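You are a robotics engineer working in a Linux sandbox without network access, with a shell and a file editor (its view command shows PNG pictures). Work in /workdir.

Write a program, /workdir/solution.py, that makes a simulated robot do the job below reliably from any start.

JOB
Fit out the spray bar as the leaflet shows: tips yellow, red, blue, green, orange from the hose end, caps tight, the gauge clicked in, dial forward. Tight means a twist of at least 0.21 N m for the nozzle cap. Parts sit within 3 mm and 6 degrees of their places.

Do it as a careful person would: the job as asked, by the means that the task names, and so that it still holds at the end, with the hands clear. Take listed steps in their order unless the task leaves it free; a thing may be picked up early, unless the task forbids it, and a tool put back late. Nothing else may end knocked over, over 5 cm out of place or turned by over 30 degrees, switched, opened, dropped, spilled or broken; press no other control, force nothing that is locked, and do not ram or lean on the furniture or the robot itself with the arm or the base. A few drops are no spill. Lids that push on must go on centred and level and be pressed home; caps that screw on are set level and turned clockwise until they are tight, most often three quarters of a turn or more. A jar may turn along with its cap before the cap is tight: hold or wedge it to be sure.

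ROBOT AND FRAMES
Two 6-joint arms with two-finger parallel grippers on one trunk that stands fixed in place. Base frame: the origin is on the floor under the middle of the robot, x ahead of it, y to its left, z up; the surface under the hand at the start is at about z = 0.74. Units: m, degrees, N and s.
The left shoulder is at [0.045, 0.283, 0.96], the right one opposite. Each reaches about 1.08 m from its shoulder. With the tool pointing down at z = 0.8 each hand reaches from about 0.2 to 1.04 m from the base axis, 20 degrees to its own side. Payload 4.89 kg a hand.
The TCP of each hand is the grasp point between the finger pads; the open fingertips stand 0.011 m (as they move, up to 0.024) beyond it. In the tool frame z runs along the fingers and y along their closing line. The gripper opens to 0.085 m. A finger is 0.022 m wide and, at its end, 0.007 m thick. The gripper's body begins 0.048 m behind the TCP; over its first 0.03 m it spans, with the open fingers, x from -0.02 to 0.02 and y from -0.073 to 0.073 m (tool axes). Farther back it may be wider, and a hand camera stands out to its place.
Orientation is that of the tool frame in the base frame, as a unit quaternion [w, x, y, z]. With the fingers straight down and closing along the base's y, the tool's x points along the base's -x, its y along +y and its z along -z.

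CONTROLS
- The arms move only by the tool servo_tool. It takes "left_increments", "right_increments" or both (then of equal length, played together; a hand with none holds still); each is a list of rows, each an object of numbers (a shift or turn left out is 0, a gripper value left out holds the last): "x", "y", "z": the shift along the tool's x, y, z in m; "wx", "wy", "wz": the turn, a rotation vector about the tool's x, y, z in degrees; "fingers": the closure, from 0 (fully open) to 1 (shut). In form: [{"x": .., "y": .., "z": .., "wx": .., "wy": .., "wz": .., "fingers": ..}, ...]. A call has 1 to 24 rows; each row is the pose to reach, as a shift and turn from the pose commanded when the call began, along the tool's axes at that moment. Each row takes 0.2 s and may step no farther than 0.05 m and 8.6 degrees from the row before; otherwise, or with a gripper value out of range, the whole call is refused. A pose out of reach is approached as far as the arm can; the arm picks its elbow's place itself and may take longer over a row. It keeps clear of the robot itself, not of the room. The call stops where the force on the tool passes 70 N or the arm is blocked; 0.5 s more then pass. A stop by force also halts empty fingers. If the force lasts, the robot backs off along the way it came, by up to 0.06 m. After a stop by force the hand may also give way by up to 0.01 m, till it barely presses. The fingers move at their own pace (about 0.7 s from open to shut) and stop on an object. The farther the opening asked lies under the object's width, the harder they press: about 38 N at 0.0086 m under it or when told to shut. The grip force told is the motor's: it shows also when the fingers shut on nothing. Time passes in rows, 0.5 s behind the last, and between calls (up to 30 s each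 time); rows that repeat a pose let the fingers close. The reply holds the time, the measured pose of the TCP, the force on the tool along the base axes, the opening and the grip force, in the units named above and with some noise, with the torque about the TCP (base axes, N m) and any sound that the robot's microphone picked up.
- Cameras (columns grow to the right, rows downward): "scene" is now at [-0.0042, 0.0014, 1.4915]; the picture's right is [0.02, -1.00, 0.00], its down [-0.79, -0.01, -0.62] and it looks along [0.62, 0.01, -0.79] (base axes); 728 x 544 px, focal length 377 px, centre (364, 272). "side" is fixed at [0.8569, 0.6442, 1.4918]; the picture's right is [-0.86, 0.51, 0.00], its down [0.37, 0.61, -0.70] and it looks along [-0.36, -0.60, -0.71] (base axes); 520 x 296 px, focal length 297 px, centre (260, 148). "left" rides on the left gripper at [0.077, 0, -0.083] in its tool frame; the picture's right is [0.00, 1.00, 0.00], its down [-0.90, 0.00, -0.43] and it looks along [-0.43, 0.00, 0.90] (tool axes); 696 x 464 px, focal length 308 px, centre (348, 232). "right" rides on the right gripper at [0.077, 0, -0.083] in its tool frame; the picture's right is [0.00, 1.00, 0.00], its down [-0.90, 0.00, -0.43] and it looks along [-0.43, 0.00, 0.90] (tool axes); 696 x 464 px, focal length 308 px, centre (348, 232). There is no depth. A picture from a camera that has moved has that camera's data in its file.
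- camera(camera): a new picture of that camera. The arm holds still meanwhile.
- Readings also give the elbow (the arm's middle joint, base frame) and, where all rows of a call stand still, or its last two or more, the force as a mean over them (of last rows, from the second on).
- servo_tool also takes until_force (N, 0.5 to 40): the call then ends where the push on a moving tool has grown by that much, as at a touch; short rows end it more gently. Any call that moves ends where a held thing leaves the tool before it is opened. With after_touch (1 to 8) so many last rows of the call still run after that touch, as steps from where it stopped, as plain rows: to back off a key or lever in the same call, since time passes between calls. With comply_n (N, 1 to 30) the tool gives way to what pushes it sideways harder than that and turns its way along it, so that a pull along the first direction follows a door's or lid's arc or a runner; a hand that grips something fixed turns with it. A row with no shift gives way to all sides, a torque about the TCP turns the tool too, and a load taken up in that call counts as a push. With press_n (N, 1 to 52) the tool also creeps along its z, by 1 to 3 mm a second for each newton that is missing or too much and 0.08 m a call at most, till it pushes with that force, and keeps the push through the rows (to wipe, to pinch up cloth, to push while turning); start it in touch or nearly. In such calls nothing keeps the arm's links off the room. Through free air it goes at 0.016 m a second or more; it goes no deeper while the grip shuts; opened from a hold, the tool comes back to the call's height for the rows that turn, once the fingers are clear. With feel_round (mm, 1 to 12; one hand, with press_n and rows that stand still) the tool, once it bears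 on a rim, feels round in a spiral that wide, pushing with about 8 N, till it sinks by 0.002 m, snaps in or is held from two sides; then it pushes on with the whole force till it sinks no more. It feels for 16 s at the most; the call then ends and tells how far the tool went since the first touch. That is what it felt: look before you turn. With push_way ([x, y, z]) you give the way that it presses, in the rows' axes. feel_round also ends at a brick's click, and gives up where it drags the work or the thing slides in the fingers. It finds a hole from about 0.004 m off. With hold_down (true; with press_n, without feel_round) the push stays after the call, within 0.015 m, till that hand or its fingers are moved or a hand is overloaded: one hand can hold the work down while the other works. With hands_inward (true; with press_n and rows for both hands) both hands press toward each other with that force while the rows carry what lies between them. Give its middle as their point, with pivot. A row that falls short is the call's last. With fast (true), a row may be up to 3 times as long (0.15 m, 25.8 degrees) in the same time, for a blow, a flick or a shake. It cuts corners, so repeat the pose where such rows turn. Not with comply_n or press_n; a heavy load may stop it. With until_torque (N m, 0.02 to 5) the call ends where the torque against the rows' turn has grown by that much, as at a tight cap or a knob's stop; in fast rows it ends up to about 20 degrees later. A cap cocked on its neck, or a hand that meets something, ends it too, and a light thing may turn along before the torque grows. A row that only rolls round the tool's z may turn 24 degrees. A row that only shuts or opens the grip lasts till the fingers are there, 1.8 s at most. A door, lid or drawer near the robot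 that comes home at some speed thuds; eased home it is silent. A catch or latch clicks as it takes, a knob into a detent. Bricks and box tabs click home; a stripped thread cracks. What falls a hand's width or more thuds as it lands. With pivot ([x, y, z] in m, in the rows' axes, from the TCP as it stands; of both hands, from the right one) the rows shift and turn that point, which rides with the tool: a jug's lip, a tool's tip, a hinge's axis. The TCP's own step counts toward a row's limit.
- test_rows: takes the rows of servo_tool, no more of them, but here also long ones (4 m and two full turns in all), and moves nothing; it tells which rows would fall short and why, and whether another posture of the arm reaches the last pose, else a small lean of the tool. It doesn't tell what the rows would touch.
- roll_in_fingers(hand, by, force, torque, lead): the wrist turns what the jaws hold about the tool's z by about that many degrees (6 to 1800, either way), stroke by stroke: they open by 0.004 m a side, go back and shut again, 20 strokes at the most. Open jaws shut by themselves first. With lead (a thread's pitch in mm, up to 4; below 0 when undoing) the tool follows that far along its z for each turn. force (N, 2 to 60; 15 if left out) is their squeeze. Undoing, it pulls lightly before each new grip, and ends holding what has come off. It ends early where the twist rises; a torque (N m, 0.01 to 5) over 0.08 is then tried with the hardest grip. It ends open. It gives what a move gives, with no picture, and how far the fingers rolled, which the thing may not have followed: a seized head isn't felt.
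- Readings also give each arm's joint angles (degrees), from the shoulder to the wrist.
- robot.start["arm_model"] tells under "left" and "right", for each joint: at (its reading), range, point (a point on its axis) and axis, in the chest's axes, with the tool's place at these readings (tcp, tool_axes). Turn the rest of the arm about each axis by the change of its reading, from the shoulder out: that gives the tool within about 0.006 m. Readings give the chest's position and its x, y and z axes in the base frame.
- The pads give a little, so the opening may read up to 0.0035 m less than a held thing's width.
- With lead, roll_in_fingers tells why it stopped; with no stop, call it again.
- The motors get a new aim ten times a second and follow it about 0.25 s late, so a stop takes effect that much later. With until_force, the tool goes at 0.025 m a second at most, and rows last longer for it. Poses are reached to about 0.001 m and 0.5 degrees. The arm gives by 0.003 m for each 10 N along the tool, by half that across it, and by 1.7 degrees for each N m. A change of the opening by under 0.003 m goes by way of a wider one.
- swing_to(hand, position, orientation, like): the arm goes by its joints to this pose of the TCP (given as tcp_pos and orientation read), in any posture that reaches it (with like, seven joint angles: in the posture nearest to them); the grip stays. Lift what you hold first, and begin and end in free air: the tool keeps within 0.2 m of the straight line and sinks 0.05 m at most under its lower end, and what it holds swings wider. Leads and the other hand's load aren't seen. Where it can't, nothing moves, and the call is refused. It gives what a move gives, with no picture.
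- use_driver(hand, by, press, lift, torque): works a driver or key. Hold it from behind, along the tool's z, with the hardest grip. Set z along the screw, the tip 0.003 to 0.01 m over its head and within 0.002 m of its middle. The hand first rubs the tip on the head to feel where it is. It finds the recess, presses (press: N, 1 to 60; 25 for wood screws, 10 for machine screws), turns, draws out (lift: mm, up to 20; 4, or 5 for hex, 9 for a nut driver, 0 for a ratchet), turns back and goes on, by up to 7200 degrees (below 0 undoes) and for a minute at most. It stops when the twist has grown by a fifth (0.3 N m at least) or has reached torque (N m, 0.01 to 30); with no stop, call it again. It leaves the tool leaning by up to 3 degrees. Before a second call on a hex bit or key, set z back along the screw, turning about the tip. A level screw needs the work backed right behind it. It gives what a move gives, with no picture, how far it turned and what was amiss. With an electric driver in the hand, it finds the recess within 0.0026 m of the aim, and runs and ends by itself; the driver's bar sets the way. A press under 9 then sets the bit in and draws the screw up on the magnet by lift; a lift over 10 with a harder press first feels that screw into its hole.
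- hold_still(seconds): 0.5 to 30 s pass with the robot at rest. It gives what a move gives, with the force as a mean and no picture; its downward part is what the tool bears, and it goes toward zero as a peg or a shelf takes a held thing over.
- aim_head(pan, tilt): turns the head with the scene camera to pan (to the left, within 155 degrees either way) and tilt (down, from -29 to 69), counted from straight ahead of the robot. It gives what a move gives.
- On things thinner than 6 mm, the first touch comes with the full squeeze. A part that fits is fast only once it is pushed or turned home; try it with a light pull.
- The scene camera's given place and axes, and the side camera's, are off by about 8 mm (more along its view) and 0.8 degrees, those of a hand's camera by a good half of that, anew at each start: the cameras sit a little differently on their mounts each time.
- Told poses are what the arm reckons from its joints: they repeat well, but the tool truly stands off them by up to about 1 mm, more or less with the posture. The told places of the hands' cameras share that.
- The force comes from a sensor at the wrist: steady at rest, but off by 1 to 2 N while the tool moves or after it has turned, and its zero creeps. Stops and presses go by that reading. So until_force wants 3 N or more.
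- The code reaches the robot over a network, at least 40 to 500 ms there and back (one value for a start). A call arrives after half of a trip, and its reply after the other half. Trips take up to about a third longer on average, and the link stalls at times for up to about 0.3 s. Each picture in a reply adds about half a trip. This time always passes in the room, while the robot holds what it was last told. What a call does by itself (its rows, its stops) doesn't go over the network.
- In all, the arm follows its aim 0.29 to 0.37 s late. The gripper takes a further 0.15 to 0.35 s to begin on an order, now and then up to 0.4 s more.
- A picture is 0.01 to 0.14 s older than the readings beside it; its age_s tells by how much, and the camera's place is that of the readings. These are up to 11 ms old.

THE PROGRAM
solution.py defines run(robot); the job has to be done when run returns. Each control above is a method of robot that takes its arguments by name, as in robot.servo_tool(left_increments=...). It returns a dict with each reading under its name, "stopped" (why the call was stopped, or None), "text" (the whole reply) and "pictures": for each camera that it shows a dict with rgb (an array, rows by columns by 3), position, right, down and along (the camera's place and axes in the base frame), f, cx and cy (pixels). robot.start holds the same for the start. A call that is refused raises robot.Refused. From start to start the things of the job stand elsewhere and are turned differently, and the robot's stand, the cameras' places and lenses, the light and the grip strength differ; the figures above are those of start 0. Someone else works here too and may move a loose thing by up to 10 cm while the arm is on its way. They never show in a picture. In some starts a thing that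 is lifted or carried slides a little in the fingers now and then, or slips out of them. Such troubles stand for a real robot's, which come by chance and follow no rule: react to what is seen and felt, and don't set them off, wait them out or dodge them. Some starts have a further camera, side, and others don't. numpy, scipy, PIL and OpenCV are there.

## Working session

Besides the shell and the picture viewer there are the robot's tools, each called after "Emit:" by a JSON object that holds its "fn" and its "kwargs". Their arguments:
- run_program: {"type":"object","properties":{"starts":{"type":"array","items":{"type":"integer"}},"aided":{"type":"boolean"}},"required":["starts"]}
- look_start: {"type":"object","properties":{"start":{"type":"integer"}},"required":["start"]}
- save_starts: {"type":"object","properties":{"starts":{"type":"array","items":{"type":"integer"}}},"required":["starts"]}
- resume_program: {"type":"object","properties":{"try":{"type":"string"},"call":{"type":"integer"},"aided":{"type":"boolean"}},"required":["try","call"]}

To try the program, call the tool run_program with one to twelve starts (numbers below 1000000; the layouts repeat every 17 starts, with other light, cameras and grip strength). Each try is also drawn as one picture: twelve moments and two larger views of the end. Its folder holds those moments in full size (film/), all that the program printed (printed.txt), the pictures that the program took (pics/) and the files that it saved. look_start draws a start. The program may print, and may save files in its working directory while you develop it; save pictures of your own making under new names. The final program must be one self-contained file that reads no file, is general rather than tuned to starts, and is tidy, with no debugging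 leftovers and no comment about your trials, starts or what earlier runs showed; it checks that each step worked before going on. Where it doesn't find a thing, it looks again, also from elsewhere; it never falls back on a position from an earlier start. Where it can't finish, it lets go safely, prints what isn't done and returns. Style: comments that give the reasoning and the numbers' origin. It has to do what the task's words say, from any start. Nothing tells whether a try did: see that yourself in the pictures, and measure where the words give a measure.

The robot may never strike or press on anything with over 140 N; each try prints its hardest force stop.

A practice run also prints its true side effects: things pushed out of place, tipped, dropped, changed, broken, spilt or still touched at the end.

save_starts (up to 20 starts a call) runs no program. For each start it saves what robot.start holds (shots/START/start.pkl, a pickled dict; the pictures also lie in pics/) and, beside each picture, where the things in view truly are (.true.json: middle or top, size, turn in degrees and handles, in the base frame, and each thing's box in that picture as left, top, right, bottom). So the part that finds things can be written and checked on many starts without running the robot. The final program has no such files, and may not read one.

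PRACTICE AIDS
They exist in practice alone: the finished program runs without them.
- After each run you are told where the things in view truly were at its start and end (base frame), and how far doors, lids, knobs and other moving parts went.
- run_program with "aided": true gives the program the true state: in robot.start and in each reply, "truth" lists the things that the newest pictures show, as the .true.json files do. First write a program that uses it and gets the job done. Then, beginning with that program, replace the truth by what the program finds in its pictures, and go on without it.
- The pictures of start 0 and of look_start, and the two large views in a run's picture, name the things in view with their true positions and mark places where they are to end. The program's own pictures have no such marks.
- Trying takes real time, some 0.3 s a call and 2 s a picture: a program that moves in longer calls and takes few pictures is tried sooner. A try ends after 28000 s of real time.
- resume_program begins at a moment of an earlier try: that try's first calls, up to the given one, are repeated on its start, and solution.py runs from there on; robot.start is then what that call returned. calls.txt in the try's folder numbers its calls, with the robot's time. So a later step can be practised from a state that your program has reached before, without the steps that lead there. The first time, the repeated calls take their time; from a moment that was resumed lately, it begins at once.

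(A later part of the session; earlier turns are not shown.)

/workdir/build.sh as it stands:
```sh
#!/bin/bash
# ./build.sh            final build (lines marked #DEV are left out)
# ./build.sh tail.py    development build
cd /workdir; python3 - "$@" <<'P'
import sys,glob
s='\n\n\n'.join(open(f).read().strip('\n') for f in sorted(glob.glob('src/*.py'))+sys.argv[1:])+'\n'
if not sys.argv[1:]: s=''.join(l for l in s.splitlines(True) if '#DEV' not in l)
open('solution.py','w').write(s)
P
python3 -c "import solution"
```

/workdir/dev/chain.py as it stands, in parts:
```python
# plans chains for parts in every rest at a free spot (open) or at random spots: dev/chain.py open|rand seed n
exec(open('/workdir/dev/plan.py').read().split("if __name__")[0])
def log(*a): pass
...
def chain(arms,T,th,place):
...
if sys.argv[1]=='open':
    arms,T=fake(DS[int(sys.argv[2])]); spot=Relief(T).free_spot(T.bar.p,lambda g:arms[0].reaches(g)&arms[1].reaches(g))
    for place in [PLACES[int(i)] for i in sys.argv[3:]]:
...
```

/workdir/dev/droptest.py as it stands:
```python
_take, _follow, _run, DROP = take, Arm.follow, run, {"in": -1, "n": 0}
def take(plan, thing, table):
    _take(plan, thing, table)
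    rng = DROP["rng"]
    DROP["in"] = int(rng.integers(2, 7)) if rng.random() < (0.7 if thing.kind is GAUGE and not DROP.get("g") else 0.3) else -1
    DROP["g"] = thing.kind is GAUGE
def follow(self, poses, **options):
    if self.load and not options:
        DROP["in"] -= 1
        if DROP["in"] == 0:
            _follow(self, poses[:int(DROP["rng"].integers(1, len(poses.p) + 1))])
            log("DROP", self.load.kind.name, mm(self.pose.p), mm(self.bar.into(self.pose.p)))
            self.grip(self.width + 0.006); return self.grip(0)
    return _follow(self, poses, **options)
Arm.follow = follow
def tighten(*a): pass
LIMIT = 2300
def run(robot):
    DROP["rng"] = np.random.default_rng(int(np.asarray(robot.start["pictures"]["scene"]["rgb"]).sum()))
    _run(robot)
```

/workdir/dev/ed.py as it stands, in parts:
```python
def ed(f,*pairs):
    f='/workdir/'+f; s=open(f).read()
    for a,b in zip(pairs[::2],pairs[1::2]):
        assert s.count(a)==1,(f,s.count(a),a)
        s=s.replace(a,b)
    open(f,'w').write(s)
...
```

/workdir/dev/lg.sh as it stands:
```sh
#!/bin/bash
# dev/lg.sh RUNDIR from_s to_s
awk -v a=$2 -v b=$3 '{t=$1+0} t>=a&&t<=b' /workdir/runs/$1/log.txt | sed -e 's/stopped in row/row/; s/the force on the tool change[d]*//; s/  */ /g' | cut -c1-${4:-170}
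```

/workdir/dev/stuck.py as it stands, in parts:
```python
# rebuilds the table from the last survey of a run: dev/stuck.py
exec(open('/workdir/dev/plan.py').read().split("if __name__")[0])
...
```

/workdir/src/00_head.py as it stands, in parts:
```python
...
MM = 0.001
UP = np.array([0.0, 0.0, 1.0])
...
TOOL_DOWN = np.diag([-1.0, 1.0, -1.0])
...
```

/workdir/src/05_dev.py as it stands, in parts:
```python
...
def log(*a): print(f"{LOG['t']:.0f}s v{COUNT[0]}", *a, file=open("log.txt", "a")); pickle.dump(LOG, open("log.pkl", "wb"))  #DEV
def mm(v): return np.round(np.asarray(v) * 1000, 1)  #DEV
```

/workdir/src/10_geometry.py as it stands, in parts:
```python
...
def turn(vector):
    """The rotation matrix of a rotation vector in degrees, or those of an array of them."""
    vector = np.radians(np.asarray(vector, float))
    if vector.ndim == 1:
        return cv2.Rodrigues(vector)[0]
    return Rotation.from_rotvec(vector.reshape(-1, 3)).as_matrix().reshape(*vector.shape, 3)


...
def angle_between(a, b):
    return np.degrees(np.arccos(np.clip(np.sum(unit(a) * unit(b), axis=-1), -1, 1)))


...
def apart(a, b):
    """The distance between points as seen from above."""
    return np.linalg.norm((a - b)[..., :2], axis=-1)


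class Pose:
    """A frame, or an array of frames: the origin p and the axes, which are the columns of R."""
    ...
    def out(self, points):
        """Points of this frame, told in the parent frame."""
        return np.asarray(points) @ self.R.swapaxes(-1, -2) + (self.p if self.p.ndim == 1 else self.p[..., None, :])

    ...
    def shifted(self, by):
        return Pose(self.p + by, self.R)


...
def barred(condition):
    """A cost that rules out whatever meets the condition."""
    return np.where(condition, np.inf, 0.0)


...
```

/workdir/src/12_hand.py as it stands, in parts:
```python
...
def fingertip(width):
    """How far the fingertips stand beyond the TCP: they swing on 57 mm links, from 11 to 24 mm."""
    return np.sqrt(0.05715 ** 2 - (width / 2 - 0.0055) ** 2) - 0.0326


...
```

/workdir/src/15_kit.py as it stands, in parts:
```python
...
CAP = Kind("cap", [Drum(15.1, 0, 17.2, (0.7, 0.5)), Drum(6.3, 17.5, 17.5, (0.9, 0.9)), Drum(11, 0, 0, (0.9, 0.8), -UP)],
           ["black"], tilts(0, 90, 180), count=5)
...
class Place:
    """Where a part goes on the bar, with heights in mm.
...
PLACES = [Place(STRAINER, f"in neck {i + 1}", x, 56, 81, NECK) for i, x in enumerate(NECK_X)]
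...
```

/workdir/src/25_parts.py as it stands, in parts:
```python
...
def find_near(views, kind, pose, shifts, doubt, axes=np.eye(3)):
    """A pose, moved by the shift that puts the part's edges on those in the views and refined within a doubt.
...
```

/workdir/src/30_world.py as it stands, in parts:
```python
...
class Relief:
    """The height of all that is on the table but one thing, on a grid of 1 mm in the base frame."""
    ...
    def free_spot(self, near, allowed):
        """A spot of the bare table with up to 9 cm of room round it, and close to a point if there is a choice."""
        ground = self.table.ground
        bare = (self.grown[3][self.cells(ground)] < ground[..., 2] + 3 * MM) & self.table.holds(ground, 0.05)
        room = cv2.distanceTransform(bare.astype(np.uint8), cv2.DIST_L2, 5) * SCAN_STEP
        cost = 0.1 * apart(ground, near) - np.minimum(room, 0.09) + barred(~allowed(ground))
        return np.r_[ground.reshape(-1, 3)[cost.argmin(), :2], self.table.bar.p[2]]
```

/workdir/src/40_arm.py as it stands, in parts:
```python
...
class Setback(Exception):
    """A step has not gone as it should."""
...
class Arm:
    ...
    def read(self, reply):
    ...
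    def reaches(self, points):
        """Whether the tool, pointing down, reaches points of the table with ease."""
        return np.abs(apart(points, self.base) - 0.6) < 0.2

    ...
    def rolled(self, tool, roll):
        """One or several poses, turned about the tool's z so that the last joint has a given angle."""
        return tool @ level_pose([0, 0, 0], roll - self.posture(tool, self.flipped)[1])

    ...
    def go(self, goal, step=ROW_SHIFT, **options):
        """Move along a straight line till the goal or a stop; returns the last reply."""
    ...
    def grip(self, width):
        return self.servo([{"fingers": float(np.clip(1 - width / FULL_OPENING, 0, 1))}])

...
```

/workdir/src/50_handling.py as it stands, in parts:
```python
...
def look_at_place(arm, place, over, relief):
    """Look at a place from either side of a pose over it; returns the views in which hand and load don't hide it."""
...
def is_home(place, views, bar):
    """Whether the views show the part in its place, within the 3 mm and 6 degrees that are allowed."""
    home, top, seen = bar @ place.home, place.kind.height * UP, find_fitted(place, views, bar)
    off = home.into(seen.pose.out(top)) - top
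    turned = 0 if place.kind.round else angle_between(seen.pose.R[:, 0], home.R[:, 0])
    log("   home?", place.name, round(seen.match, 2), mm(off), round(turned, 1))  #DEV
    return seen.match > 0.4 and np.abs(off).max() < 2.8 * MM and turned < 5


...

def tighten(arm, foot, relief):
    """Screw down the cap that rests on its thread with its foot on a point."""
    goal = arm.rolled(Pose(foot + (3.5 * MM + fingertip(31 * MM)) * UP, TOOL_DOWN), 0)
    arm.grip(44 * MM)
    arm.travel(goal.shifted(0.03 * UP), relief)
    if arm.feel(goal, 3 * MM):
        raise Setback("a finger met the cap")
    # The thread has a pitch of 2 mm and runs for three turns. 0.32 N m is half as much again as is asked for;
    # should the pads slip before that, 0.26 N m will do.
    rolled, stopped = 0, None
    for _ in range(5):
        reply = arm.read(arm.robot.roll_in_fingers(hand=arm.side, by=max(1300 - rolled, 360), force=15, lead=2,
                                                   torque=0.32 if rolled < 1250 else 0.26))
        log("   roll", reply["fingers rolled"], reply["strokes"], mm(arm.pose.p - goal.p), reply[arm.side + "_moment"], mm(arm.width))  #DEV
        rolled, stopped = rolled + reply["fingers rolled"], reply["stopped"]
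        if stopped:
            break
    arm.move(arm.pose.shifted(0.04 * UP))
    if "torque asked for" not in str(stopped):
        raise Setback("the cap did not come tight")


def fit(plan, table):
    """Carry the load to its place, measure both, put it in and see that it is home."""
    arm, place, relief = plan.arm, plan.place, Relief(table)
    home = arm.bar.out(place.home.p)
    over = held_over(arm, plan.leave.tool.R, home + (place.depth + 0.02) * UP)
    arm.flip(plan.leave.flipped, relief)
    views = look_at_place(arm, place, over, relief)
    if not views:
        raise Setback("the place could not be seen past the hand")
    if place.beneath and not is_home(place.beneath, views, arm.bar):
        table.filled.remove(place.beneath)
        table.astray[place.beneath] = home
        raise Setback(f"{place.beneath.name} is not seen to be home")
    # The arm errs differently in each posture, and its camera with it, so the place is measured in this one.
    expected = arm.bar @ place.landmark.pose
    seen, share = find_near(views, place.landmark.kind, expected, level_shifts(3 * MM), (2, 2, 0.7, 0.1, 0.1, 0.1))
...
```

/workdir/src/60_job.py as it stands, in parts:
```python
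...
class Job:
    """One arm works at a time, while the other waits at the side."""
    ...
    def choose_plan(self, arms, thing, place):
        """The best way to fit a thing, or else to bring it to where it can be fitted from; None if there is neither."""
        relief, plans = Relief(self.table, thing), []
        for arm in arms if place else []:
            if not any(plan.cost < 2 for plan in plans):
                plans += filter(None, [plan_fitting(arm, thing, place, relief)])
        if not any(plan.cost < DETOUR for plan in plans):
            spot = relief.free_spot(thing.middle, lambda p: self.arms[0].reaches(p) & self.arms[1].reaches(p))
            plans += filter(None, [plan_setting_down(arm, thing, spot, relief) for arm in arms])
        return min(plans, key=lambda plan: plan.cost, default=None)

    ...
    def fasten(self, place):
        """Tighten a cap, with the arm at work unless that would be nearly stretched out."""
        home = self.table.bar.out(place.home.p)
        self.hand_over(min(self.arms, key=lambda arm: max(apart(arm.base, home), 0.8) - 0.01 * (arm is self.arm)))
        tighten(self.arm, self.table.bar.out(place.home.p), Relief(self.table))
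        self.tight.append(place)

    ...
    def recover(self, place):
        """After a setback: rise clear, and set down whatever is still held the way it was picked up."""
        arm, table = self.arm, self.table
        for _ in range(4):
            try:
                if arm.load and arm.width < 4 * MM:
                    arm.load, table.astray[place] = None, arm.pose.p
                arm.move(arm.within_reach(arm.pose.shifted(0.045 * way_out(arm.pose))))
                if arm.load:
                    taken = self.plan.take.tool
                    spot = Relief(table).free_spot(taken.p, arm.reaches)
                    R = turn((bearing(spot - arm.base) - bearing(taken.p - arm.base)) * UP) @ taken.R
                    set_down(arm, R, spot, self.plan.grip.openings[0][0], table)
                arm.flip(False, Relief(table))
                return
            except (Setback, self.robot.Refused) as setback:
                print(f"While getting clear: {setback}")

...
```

```bash
cd /workdir && cat dev/captest.py; grep -h " roll " runs/026_start*/log.txt runs/025_start*/log.txt | awk '{print $4}' | sort -n | awk '{a[NR]=$1} END{print NR,a[1],a[2],a[3],a[4],a[int(NR/2)],a[NR-1],a[NR]}'; dev/lg.sh 026_start25 850 1000
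```

```text
def run(robot):
    job = Job(robot)
    for arm in job.arms: job.park(arm)
    job.survey()
    rng = np.random.default_rng(int(abs(robot.start["left_tcp_pos"][0]) * 1e4))
    for i in range(5):
      try:
        for place in (PLACES[i], PLACES[5 + i]):
            for _ in range(5):
                if place in job.table.filled: break
                try: job.work_on(place)
                except (Setback, robot.Refused) as s: log("SETBACK", s); job.recover(place)
        place = PLACES[10 + i]
        thing, plan = job.choose_thing(place); job.hand_over(plan.arm); thing = job.inspect(thing)
        plan = job.plan = job.choose_plan([job.arm], thing, place); take(plan, thing, job.table)
        arm, relief, R = job.arm, Relief(job.table), plan.leave.tool.R
        home = arm.bar.out(place.home.p); rim = home + place.depth * UP
        arm.travel(upright_over(arm, R, rim + 0.02 * UP), relief)
        for m in (3.2, 2.8, 2.5, 2.3, 2.1, 1.9, 1.7, 1.5, 1.3, 1.1, 0.9, 0.6, 0):
            if LOG["t"] > 1500: return
            find_load(arm, plan.grip, np.array([1.0, 0, 0]))
            foot = rim + heading(rng.uniform(0, 360)) * m * MM
            arm.move(upright_over(arm, R, foot + 4 * MM * UP), SETTLED)
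            arm.feel(upright_over(arm, R, np.r_[foot[:2], home[2] - 6 * MM]), 1.5 * MM, 5)
            at, load, pose = arm.pose.out(arm.load.pose.p) - home, arm.load, arm.pose
            force = arm.force
            holds = arm.feel(pose.shifted(4 * MM * UP), 0.5 * MM, 3)
            log("TRIAL", mm(np.hypot(*at[:2])), mm(at), force, holds)
            if holds or (at[2] < 4 * MM and i >= 3):
                arm.feel(pose.shifted(-2 * MM * UP))
                arm.look(); let_go(arm, plan.leave.opening)
                if is_home(place, [arm.look()], arm.bar): job.table.filled.append(place)
                break
            arm.move(upright_over(arm, R, rim + 0.02 * UP))
            is_home(place.beneath, [arm.look()], arm.bar)
        if arm.load: job.recover(place)
      except (Setback, robot.Refused) as s:
        log("SETBACK", s); job.recover(place)


160 27.0 28.0 28.0 29.0 200.0 1050.0 1050.0
854s v142 inspect 0.08 [-0. -0. 0.] at [745.3 344.9 748.4] tilt 0 0.91
854s v142 plan left c1.2 w31 o0 d6.5 take c0.0 lean0 op40 leave c1.2 lean0
864s v143 pregrasp [-0.1 0.1 -0. ] 0.82
870s v143 gripped 32.8 [ 0.2 -0.3 0.3] [ 0.3 0.1 -0.2]
878s v145 home? the red tip on neck 2 0.83 [-0. 0.1 -1.4] 0
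878s v145 landmark [-0.2 0. -0.4] 0.79
879s v146 held [-0.2 -0. 0. ] [0. 0. 0.] 0.75 32.8
887s v146 . row 14 (left hand): None [0.7148 0.12 0.847 ] [ 0.5 0.2 -0.1] 0.0328
887s v146 insert (0, 0) [ 0.2 -0. 0.1] [ 0.5 0.2 -0.1]
893s v148 home? the cap on neck 2 0.6 [ 0.1 0.4 -1. ] 0
893s v148 == the cap on neck 2
970s v148 roll 1050.0 7 [-0. 0.3 -5.1] [0.31, -0.46, -0.12] 48.4
994s v148 . the twist at the wrist rose to the torque asked for None [0.7146 0.1201 0.842 ] [ 1.4 -0.2 -0.1] 0.0487
994s v148 roll 37.0 2 [ 0.1 0.2 -4.6] [0.03, 0.26, 0.03] 48.7
996s v148 == the cap on neck 3
```

```bash
cd /workdir && cat > dev/cock.py <<'P'
_insert = insert
def insert(plan, home):
    if plan.place.kind is CAP:
        i = PLACES.index(plan.place) - 10
        R = plan.leave.tool.R
        plan.leave.tool = Pose(plan.leave.tool.p, R @ turn([0, (4, 7, 10, 13, 16)[i], 0]))
        log("TILT", (4, 7, 10, 13, 16)[i])
    _insert(plan, home)
_fasten = Job.fasten
def fasten(self, place):
    try: _fasten(self, place)
    finally:
        arm = self.arm
        views = look_at_place(arm, place, arm.pose, Relief(self.table))
        home = arm.bar @ place.home
        pose, share = find_near(views, CAP, home, np.outer(np.arange(-8, 2, 0.5) * MM, UP), (1, 1, 2, 6, 6, 1))
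        log("TIGHT?", mm(pose.p - home.p), angle_between(pose.R[:, 2], UP), share)
        for dz in (0, -3, -6):
            p = Place(CAP, "x", place.home.p[0], 79.7 + dz, 102, beneath=place.beneath); is_home(p, views, arm.bar)
        if place not in self.tight: self.tight.append(place)
Job.fasten = fasten
TRIES = 3
P
./build.sh dev/cock.py
```

```text
(no output)
```

Emit:
{"fn": "run_program", "kwargs": {"starts": [25,27]}}

```text
start 25: the program ran to its end; ended at 2176 s after 1109 calls; force stops 0; side effects: none; picture: runs/028_start25/film.png
truly, at the start (base frame, m): nozzle strainer middle [0.568, 0.213, 0.754], turned -174.0 degrees; yellow nozzle tip middle [0.768, -0.169, 0.751], turned 94.0 degrees; nozzle strainer middle [0.675, 0.176, 0.754], turned -90.0 degrees; red nozzle tip middle [0.797, 0.248, 0.751], turned 15.0 degrees; nozzle strainer middle [0.561, 0.045, 0.754], turned 39.0 degrees; blue nozzle tip middle [0.506, -0.081, 0.748], turned 69.0 degrees; nozzle strainer middle [0.819, 0.116, 0.754], turned 7.0 degrees; green nozzle tip middle [0.688, -0.025, 0.756], turned -40.0 degrees; nozzle strainer middle [0.59, 0.331, 0.754], turned 150.0 degrees; orange nozzle tip middle [0.55, -0.241, 0.751], turned 120.0 degrees; nozzle cap middle [0.746, 0.345, 0.749], turned -43.0 degrees; nozzle cap middle [0.722, 0.264, 0.749], turned 85.0 degrees; nozzle cap middle [0.849, 0.365, 0.749], turned 48.0 degrees; nozzle cap middle [0.712, -0.255, 0.749], turned -40.0 degrees; nozzle cap middle [0.798, -0.071, 0.749], turned -102.0 degrees; pressure gauge middle [0.812, -0.315, 0.776], turned -11.0 degrees
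truly, at the end (base frame, m): nozzle strainer middle [0.715, 0.12, 0.81], turned -174.0 degrees; yellow nozzle tip middle [0.715, 0.185, 0.831], turned 94.0 degrees; nozzle strainer middle [0.716, 0.055, 0.81], turned -107.0 degrees; red nozzle tip middle [0.716, 0.12, 0.831], turned 13.0 degrees; nozzle strainer middle [0.716, -0.075, 0.81], turned 30.0 degrees; blue nozzle tip middle [0.715, 0.055, 0.831], turned 59.0 degrees; nozzle strainer middle [0.715, -0.01, 0.81], turned 2.0 degrees; green nozzle tip middle [0.715, -0.01, 0.831], turned -33.0 degrees; nozzle strainer middle [0.715, 0.185, 0.81], turned 0.0 degrees; orange nozzle tip middle [0.716, -0.074, 0.831], turned 140.0 degrees; nozzle cap middle [0.715, 0.12, 0.822], turned -76.0 degrees; nozzle cap middle [0.715, 0.055, 0.822], turned -11.0 degrees; nozzle cap middle [0.715, 0.185, 0.822], turned 22.0 degrees; nozzle cap middle [0.61, -0.285, 0.749], turned -42.0 degrees; nozzle cap middle [0.715, -0.01, 0.822], turned -119.0 degrees; pressure gauge middle [0.715, -0.15, 0.828], turned -90.0 degrees
Setback with the strainer in neck 1: the strainer is no longer where it was seen
Setback with the strainer in neck 1: the strainer is no longer where it was seen
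Setback with the cap on neck 4: the cap would not go in
Setback with the cap on neck 5: the cap would not go in
Setback with the cap on neck 5: the cap would not go in
Setback with the cap on neck 5: the cap would not go in
Not done: the cap on neck 5

start 27: the program ran to its end; ended at 1903 s after 1071 calls; force stops 0; side effects: none; picture: runs/028_start27/film.png
truly, at the start (base frame, m): nozzle strainer middle [0.605, -0.177, 0.754], turned -60.0 degrees; yellow nozzle tip middle [0.721, -0.136, 0.751], turned 134.0 degrees; nozzle strainer middle [0.764, -0.13, 0.754], turned -60.0 degrees; red nozzle tip middle [0.613, -0.329, 0.751], turned -111.0 degrees; nozzle strainer middle [0.477, -0.366, 0.754], turned 9.0 degrees; blue nozzle tip middle [0.498, -0.432, 0.751], turned -101.0 degrees; nozzle strainer middle [0.602, -0.087, 0.747], turned -31.0 degrees; green nozzle tip middle [0.475, -0.175, 0.751], turned -133.0 degrees; nozzle strainer middle [0.74, -0.061, 0.754], turned 140.0 degrees; orange nozzle tip middle [0.736, -0.477, 0.751], turned -50.0 degrees; nozzle cap middle [0.619, 0.088, 0.749], turned -107.0 degrees; nozzle cap middle [0.492, -0.152, 0.749], turned -23.0 degrees; nozzle cap middle [0.46, -0.049, 0.749], turned 101.0 degrees; nozzle cap middle [0.819, -0.615, 0.749], turned 22.0 degrees; nozzle cap middle [0.573, -0.601, 0.749], turned -126.0 degrees; pressure gauge middle [0.793, -0.397, 0.776], turned -26.0 degrees
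truly, at the end (base frame, m): nozzle strainer middle [0.666, -0.309, 0.81], turned -78.0 degrees; yellow nozzle tip middle [0.665, -0.114, 0.831], turned 140.0 degrees; nozzle strainer middle [0.666, -0.245, 0.81], turned -77.0 degrees; red nozzle tip middle [0.666, -0.179, 0.831], turned -96.0 degrees; nozzle strainer middle [0.666, -0.375, 0.81], turned 0.0 degrees; blue nozzle tip middle [0.666, -0.245, 0.831], turned -83.0 degrees; nozzle strainer middle [0.666, -0.179, 0.81], turned 171.0 degrees; green nozzle tip middle [0.666, -0.31, 0.831], turned 177.0 degrees; nozzle strainer middle [0.665, -0.115, 0.81], turned 145.0 degrees; orange nozzle tip middle [0.667, -0.375, 0.831], turned -16.0 degrees; nozzle cap middle [0.665, -0.115, 0.822], turned -132.0 degrees; nozzle cap middle [0.665, -0.245, 0.822], turned -59.0 degrees; nozzle cap middle [0.665, -0.18, 0.822], turned 56.0 degrees; nozzle cap middle [0.809, -0.624, 0.749], turned 42.0 degrees; nozzle cap middle [0.665, -0.31, 0.822], turned -111.0 degrees; pressure gauge middle [0.665, -0.45, 0.828], turned -90.0 degrees
Setback with the cap on neck 4: the cap would not go in
Setback with the cap on neck 5: the cap would not go in
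Setback with the cap on neck 5: the cap would not go in
Setback with the cap on neck 5: the cap would not go in
Not done: the cap on neck 5
```

```bash
cd /workdir && for s in 25 27; do echo "## $s"; awk '/TILT/{p=1} p' runs/028_start$s/log.txt | grep "TILT\|insert\|roll \|TIGHT\|home? the cap" | sed 's/  */ /g; s/^[0-9]*s //' | cut -c1-100 | awk '/insert/{n++; if(n>2) next} /TILT/{n=0} 1' | head -44; done
```

```text
## 25
v144 TILT 4
v145 insert (0, 0) [-0.1 0. -0.2] [-0.3 0.1 1.7]
v147 home? the cap on neck 1 0.52 [ 0.2 0.1 -0.3] 0
v147 roll 1050.0 7 [ 0.4 0.3 -4. ] [0.3, -0.55, -0.13] 47.9
v147 roll 38.0 2 [-0.4 -0.1 -3.7] [-0.1, 0.13, 0.01] 48.4
v149 TIGHT? [ 0.4 0.1 -7. ] 0.2922639569801661 0.8120501410554756
v149 home? the cap x 0.49 [ 0.4 -0.8 -4. ] 0
v149 home? the cap x 0.53 [ 0.4 -0.5 -2.2] 0
v149 home? the cap x 0.59 [-0.2 0.4 -1. ] 0
v156 TILT 7
v157 insert (0, 0) [-0.6 0.1 0.5] [0.2 0.4 1. ]
v159 home? the cap on neck 2 0.6 [ 0. 0.4 -0.8] 0
v159 roll 1050.0 7 [-0.2 0. -4.7] [0.29, -0.49, -0.13] 48.4
v159 roll 37.0 2 [-0.2 -0.1 -4.6] [-0.02, 0.33, 0.04] 48.7
v161 TIGHT? [ 0.1 0.5 -5.9] 1.6164502812055834 0.8109354932623153
v161 home? the cap x 0.49 [ 0.2 -0.4 -4.4] 0
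v161 home? the cap x 0.53 [ 0. -0.4 -2. ] 0
v161 home? the cap x 0.56 [-0.1 0.1 0.1] 0
v168 TILT 10
v169 insert (0, 0) [0.1 0.2 7.2] [-0.4 0.4 1.2]
v170 insert (1.7, 0) [-1. 0.2 1.8] [0.3 0.1 1.3]
v172 home? the cap on neck 3 0.51 [ 0. -0.3 -0.9] 0
v172 roll 1050.0 7 [-0.6 0.1 -4.5] [0.22, -0.52, -0.09] 48.4
v172 roll 37.0 2 [-0.5 0.2 -4.6] [-0.09, 0.23, 0.05] 48.4
v174 TIGHT? [-0.1 0.6 -6.5] 1.5668811517368881 0.7804060976952314
v174 home? the cap x 0.49 [ 0.2 -0.8 -4.3] 0
v174 home? the cap x 0.58 [-0.2 -0.3 -2.7] 0
v174 home? the cap x 0.58 [-0.3 0.1 -0.6] 0
v181 TILT 13
v182 insert (0, 0) [-0.2 0.1 2. ] [-0.3 0.1 0.8]
v183 insert (1.7, 0) [-1.3 -0.3 8.9] [-0.1 -0.4 1.2]
v197 TILT 13
v198 insert (0, 0) [-0.3 -0.1 2.4] [-0.3 -0.5 0.7]
v199 insert (1.7, 0) [-1.7 0.2 8.9] [ 0.1 -0.2 1.2]
v206 home? the cap on neck 4 0.58 [-0.1 0.2 -0.4] 0
v206 roll 1050.0 7 [-0.2 -0.1 -4.7] [0.07, 0.16, 0.02] 46.5
v206 roll 37.0 2 [-0. 0.4 -4.9] [0.06, -0.07, -0.01] 45.1
v208 TIGHT? [ 0.4 0.5 -7.1] 0.2698643384956912 0.7935313695696145
v208 home? the cap x 0.43 [ 0.6 -0.4 -4. ] 0
v208 home? the cap x 0.53 [ 0.3 -0.1 -2.5] 0
v208 home? the cap x 0.56 [ 0.1 0. -0.3] 0
v215 TILT 16
v216 insert (0, 0) [-0. 0.5 7.2] [-0.2 -0.3 1.7]
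v217 insert (1.7, 0) [-1. -0.4 9.5] [0. 0.1 0.5]
## 27
v140 TILT 4
v141 insert (0, 0) [-0.1 -0.3 0.1] [0.9 0. 1.2]
v143 home? the cap on neck 1 0.55 [ 0.5 0.7 -0.7] 0
v143 roll 1050.0 7 [ 0.4 -0.4 -4.9] [0.19, -0.19, 0.06] 48.5
v143 roll 39.0 2 [ 0.2 -0.6 -4.8] [0.13, 0.12, -0.03] 45.5
v145 TIGHT? [-0.4 -0.4 -5.8] 2.220797889298823 0.63821182720262
v145 home? the cap x 0.5 [ 1. -0.7 -3.1] 0
v145 home? the cap x 0.51 [ 0.9 -0.5 -1.4] 0
v145 home? the cap x 0.52 [ 0.7 -0.3 0.7] 0
v152 TILT 7
v153 insert (0, 0) [-0.3 -0.2 0.5] [-0.4 0.4 -0.1]
v155 home? the cap on neck 2 0.53 [ 0.2 0.3 -0.6] 0
v155 roll 1050.0 7 [ 0.4 -0.1 -6.2] [0.07, -0.27, 0.05] 45.5
v155 roll 38.0 2 [ 0. -0.5 -5.9] [-0.1, 0.19, -0.03] 45.5
v157 TIGHT? [-0.2 -0.5 -6.2] 1.4025674503080636 0.6404241638766094
v157 home? the cap x 0.45 [ 1.2 -0.5 -3.4] 0
v157 home? the cap x 0.5 [ 1. -0.4 -1.5] 0
v157 home? the cap x 0.51 [ 0.8 -0.1 0.5] 0
v164 TILT 10
v165 insert (0, 0) [-1.3 -0.1 0.1] [ 0.3 -0.8 -0.8]
v167 home? the cap on neck 3 0.55 [-0.1 0.3 -1. ] 0
v167 roll 1050.0 7 [ 0.3 -0.1 -3.8] [0.09, -0.26, 0.05] 47.7
v167 roll 28.0 2 [ 0.4 -0.2 -3.3] [-0.06, 0.17, -0.03] 45.5
v169 TIGHT? [ 0.2 -0.6 -6.6] 1.937395745176042 0.5621640702540224
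v169 home? the cap x 0.46 [ 1.5 -0.4 -3. ] 0
v169 home? the cap x 0.48 [ 1.1 -0.3 -1.5] 0
v169 home? the cap x 0.49 [ 0.8 -0.1 0.5] 0
v176 TILT 13
v177 insert (0, 0) [ 0.4 -0. 7.9] [0.2 0. 1. ]
v178 insert (1.7, 0) [-1.7 -0.2 5.5] [-0.6 0.2 0.5]
v192 TILT 13
v193 insert (0, 0) [-0.2 0.2 1.9] [-1.2 0.6 0.3]
v194 insert (1.7, 0) [-1.5 -0.5 -0.1] [-0.5 -0.4 0.5]
v196 home? the cap on neck 4 0.59 [ 0.1 0.2 -0.8] 0
v196 roll 1050.0 7 [ 0.3 -0.5 -3.8] [0.12, -0.32, 0.06] 49.2
v196 roll 61.0 3 [-0.1 0.3 -3.7] [0.07, -0.08, 0.03] 49.6
v198 TIGHT? [ 0. 0.4 -6.4] 1.964003418676583 0.6098555023527958
v198 home? the cap x 0.46 [-0.8 -0.7 -3.4] 0
v198 home? the cap x 0.5 [-0.7 -0.6 -1.5] 0
v198 home? the cap x 0.52 [-0.2 -0.3 0.2] 0
v205 TILT 16
v206 insert (0, 0) [ 0.7 -0.1 5.9] [-0.6 -0.4 2.4]
v207 insert (1.7, 0) [-1.3 0.2 6.2] [0.4 0.6 0.4]
v221 TILT 16
```

```bash
cd /workdir && cat > /tmp/e.py <<'P'
exec(open('/workdir/dev/ed.py').read())
ed('src/50_handling.py','''def tighten(arm, foot, relief):
    """Screw down the cap that rests on its thread with its foot on a point."""
    goal = arm.rolled(Pose(foot + (3.5 * MM + fingertip(31 * MM)) * UP, TOOL_DOWN), 0)''',
'''def tighten(arm, place, relief):
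    """Screw down the cap that rests on its thread, held with the fingertips 3.5 mm above its foot."""
    goal = arm.rolled(Pose(arm.bar.out(place.home.p) + (3.5 * MM + fingertip(31 * MM)) * UP, TOOL_DOWN), 0)''',
'''        raise Setback("the cap did not come tight")
''','''        raise Setback("the cap did not come tight")
    # A cap that binds askew resists as well, but only one that has run true ends 6 mm lower.
    if not is_home(place, look_at_place(arm, place, arm.pose, relief), arm.bar.shifted(-6 * MM * UP)):
        raise Setback("the cap is not seen to be screwed down")
''',
'''    """Whether the views show the part in its place, within the 3 mm and 6 degrees that are allowed."""
''','''    """Whether the views show the part in its place, within the 3 mm and 6 degrees that are allowed."""
    if not views:
        return False
''',
'''    views = look_at_place(arm, place, over, relief)
    if not (views and is_home(place, views, arm.bar)):''','''    if not is_home(place, look_at_place(arm, place, over, relief), arm.bar):''')
ed('src/60_job.py','''        tighten(self.arm, self.table.bar.out(place.home.p), Relief(self.table))''','''        tighten(self.arm, place, Relief(self.table))''',
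'''        for _ in range(4):
            try:
                if arm.load and arm.width < 4 * MM:''','''        for attempt in range(5):
            try:
                if arm.load and arm.width < 4 * MM:''',
'''                    spot = Relief(table).free_spot(taken.p, arm.reaches)
''','''                    # Failing an easy spot, one as far out as where it was taken is sure to be within reach.
                    as_far = np.abs(apart(table.ground, arm.base) - apart(taken.p, arm.base)) < 0.01
                    spot = Relief(table).free_spot(taken.p, arm.reaches(table.ground) if attempt < 2 else as_far)
''',
'''            spot = relief.free_spot(thing.middle, lambda p: self.arms[0].reaches(p) & self.arms[1].reaches(p))
''','''            left, right = (arm.reaches(self.table.ground) for arm in self.arms)
            spot = relief.free_spot(thing.middle, left & right)
''')
ed('src/30_world.py','''barred(~allowed(ground))''','''barred(~allowed)''',
'''"""A spot of the bare table with up to 9 cm of room round it, and close to a point if there is a choice."""''',
'''"""A spot of the allowed ground with up to 9 cm of bare table round it, near a point if there is a choice."""''')
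ed('dev/droptest.py','self.grip(self.width + 0.006); return self.grip(0)','self.grip(self.width + 0.006); load, self.load = self.load, None; self.go(self.pose.shifted(0.02 * UP)); self.load = load; return self.grip(0)','LIMIT = 2300','LIMIT = 2800')
for f in ('dev/stuck.py','dev/chain.py','dev/plan.py'):
    ed(f,'lambda g:arms[0].reaches(g)&arms[1].reaches(g)','arms[0].reaches(T.ground)&arms[1].reaches(T.ground)')
P
python3 /tmp/e.py && ./build.sh dev/droptest.py; df -h /workdir | tail -1; du -sh runs
```

```text
/dev/vda        252G  6.2G   75G   8% /
4.7G	runs
```

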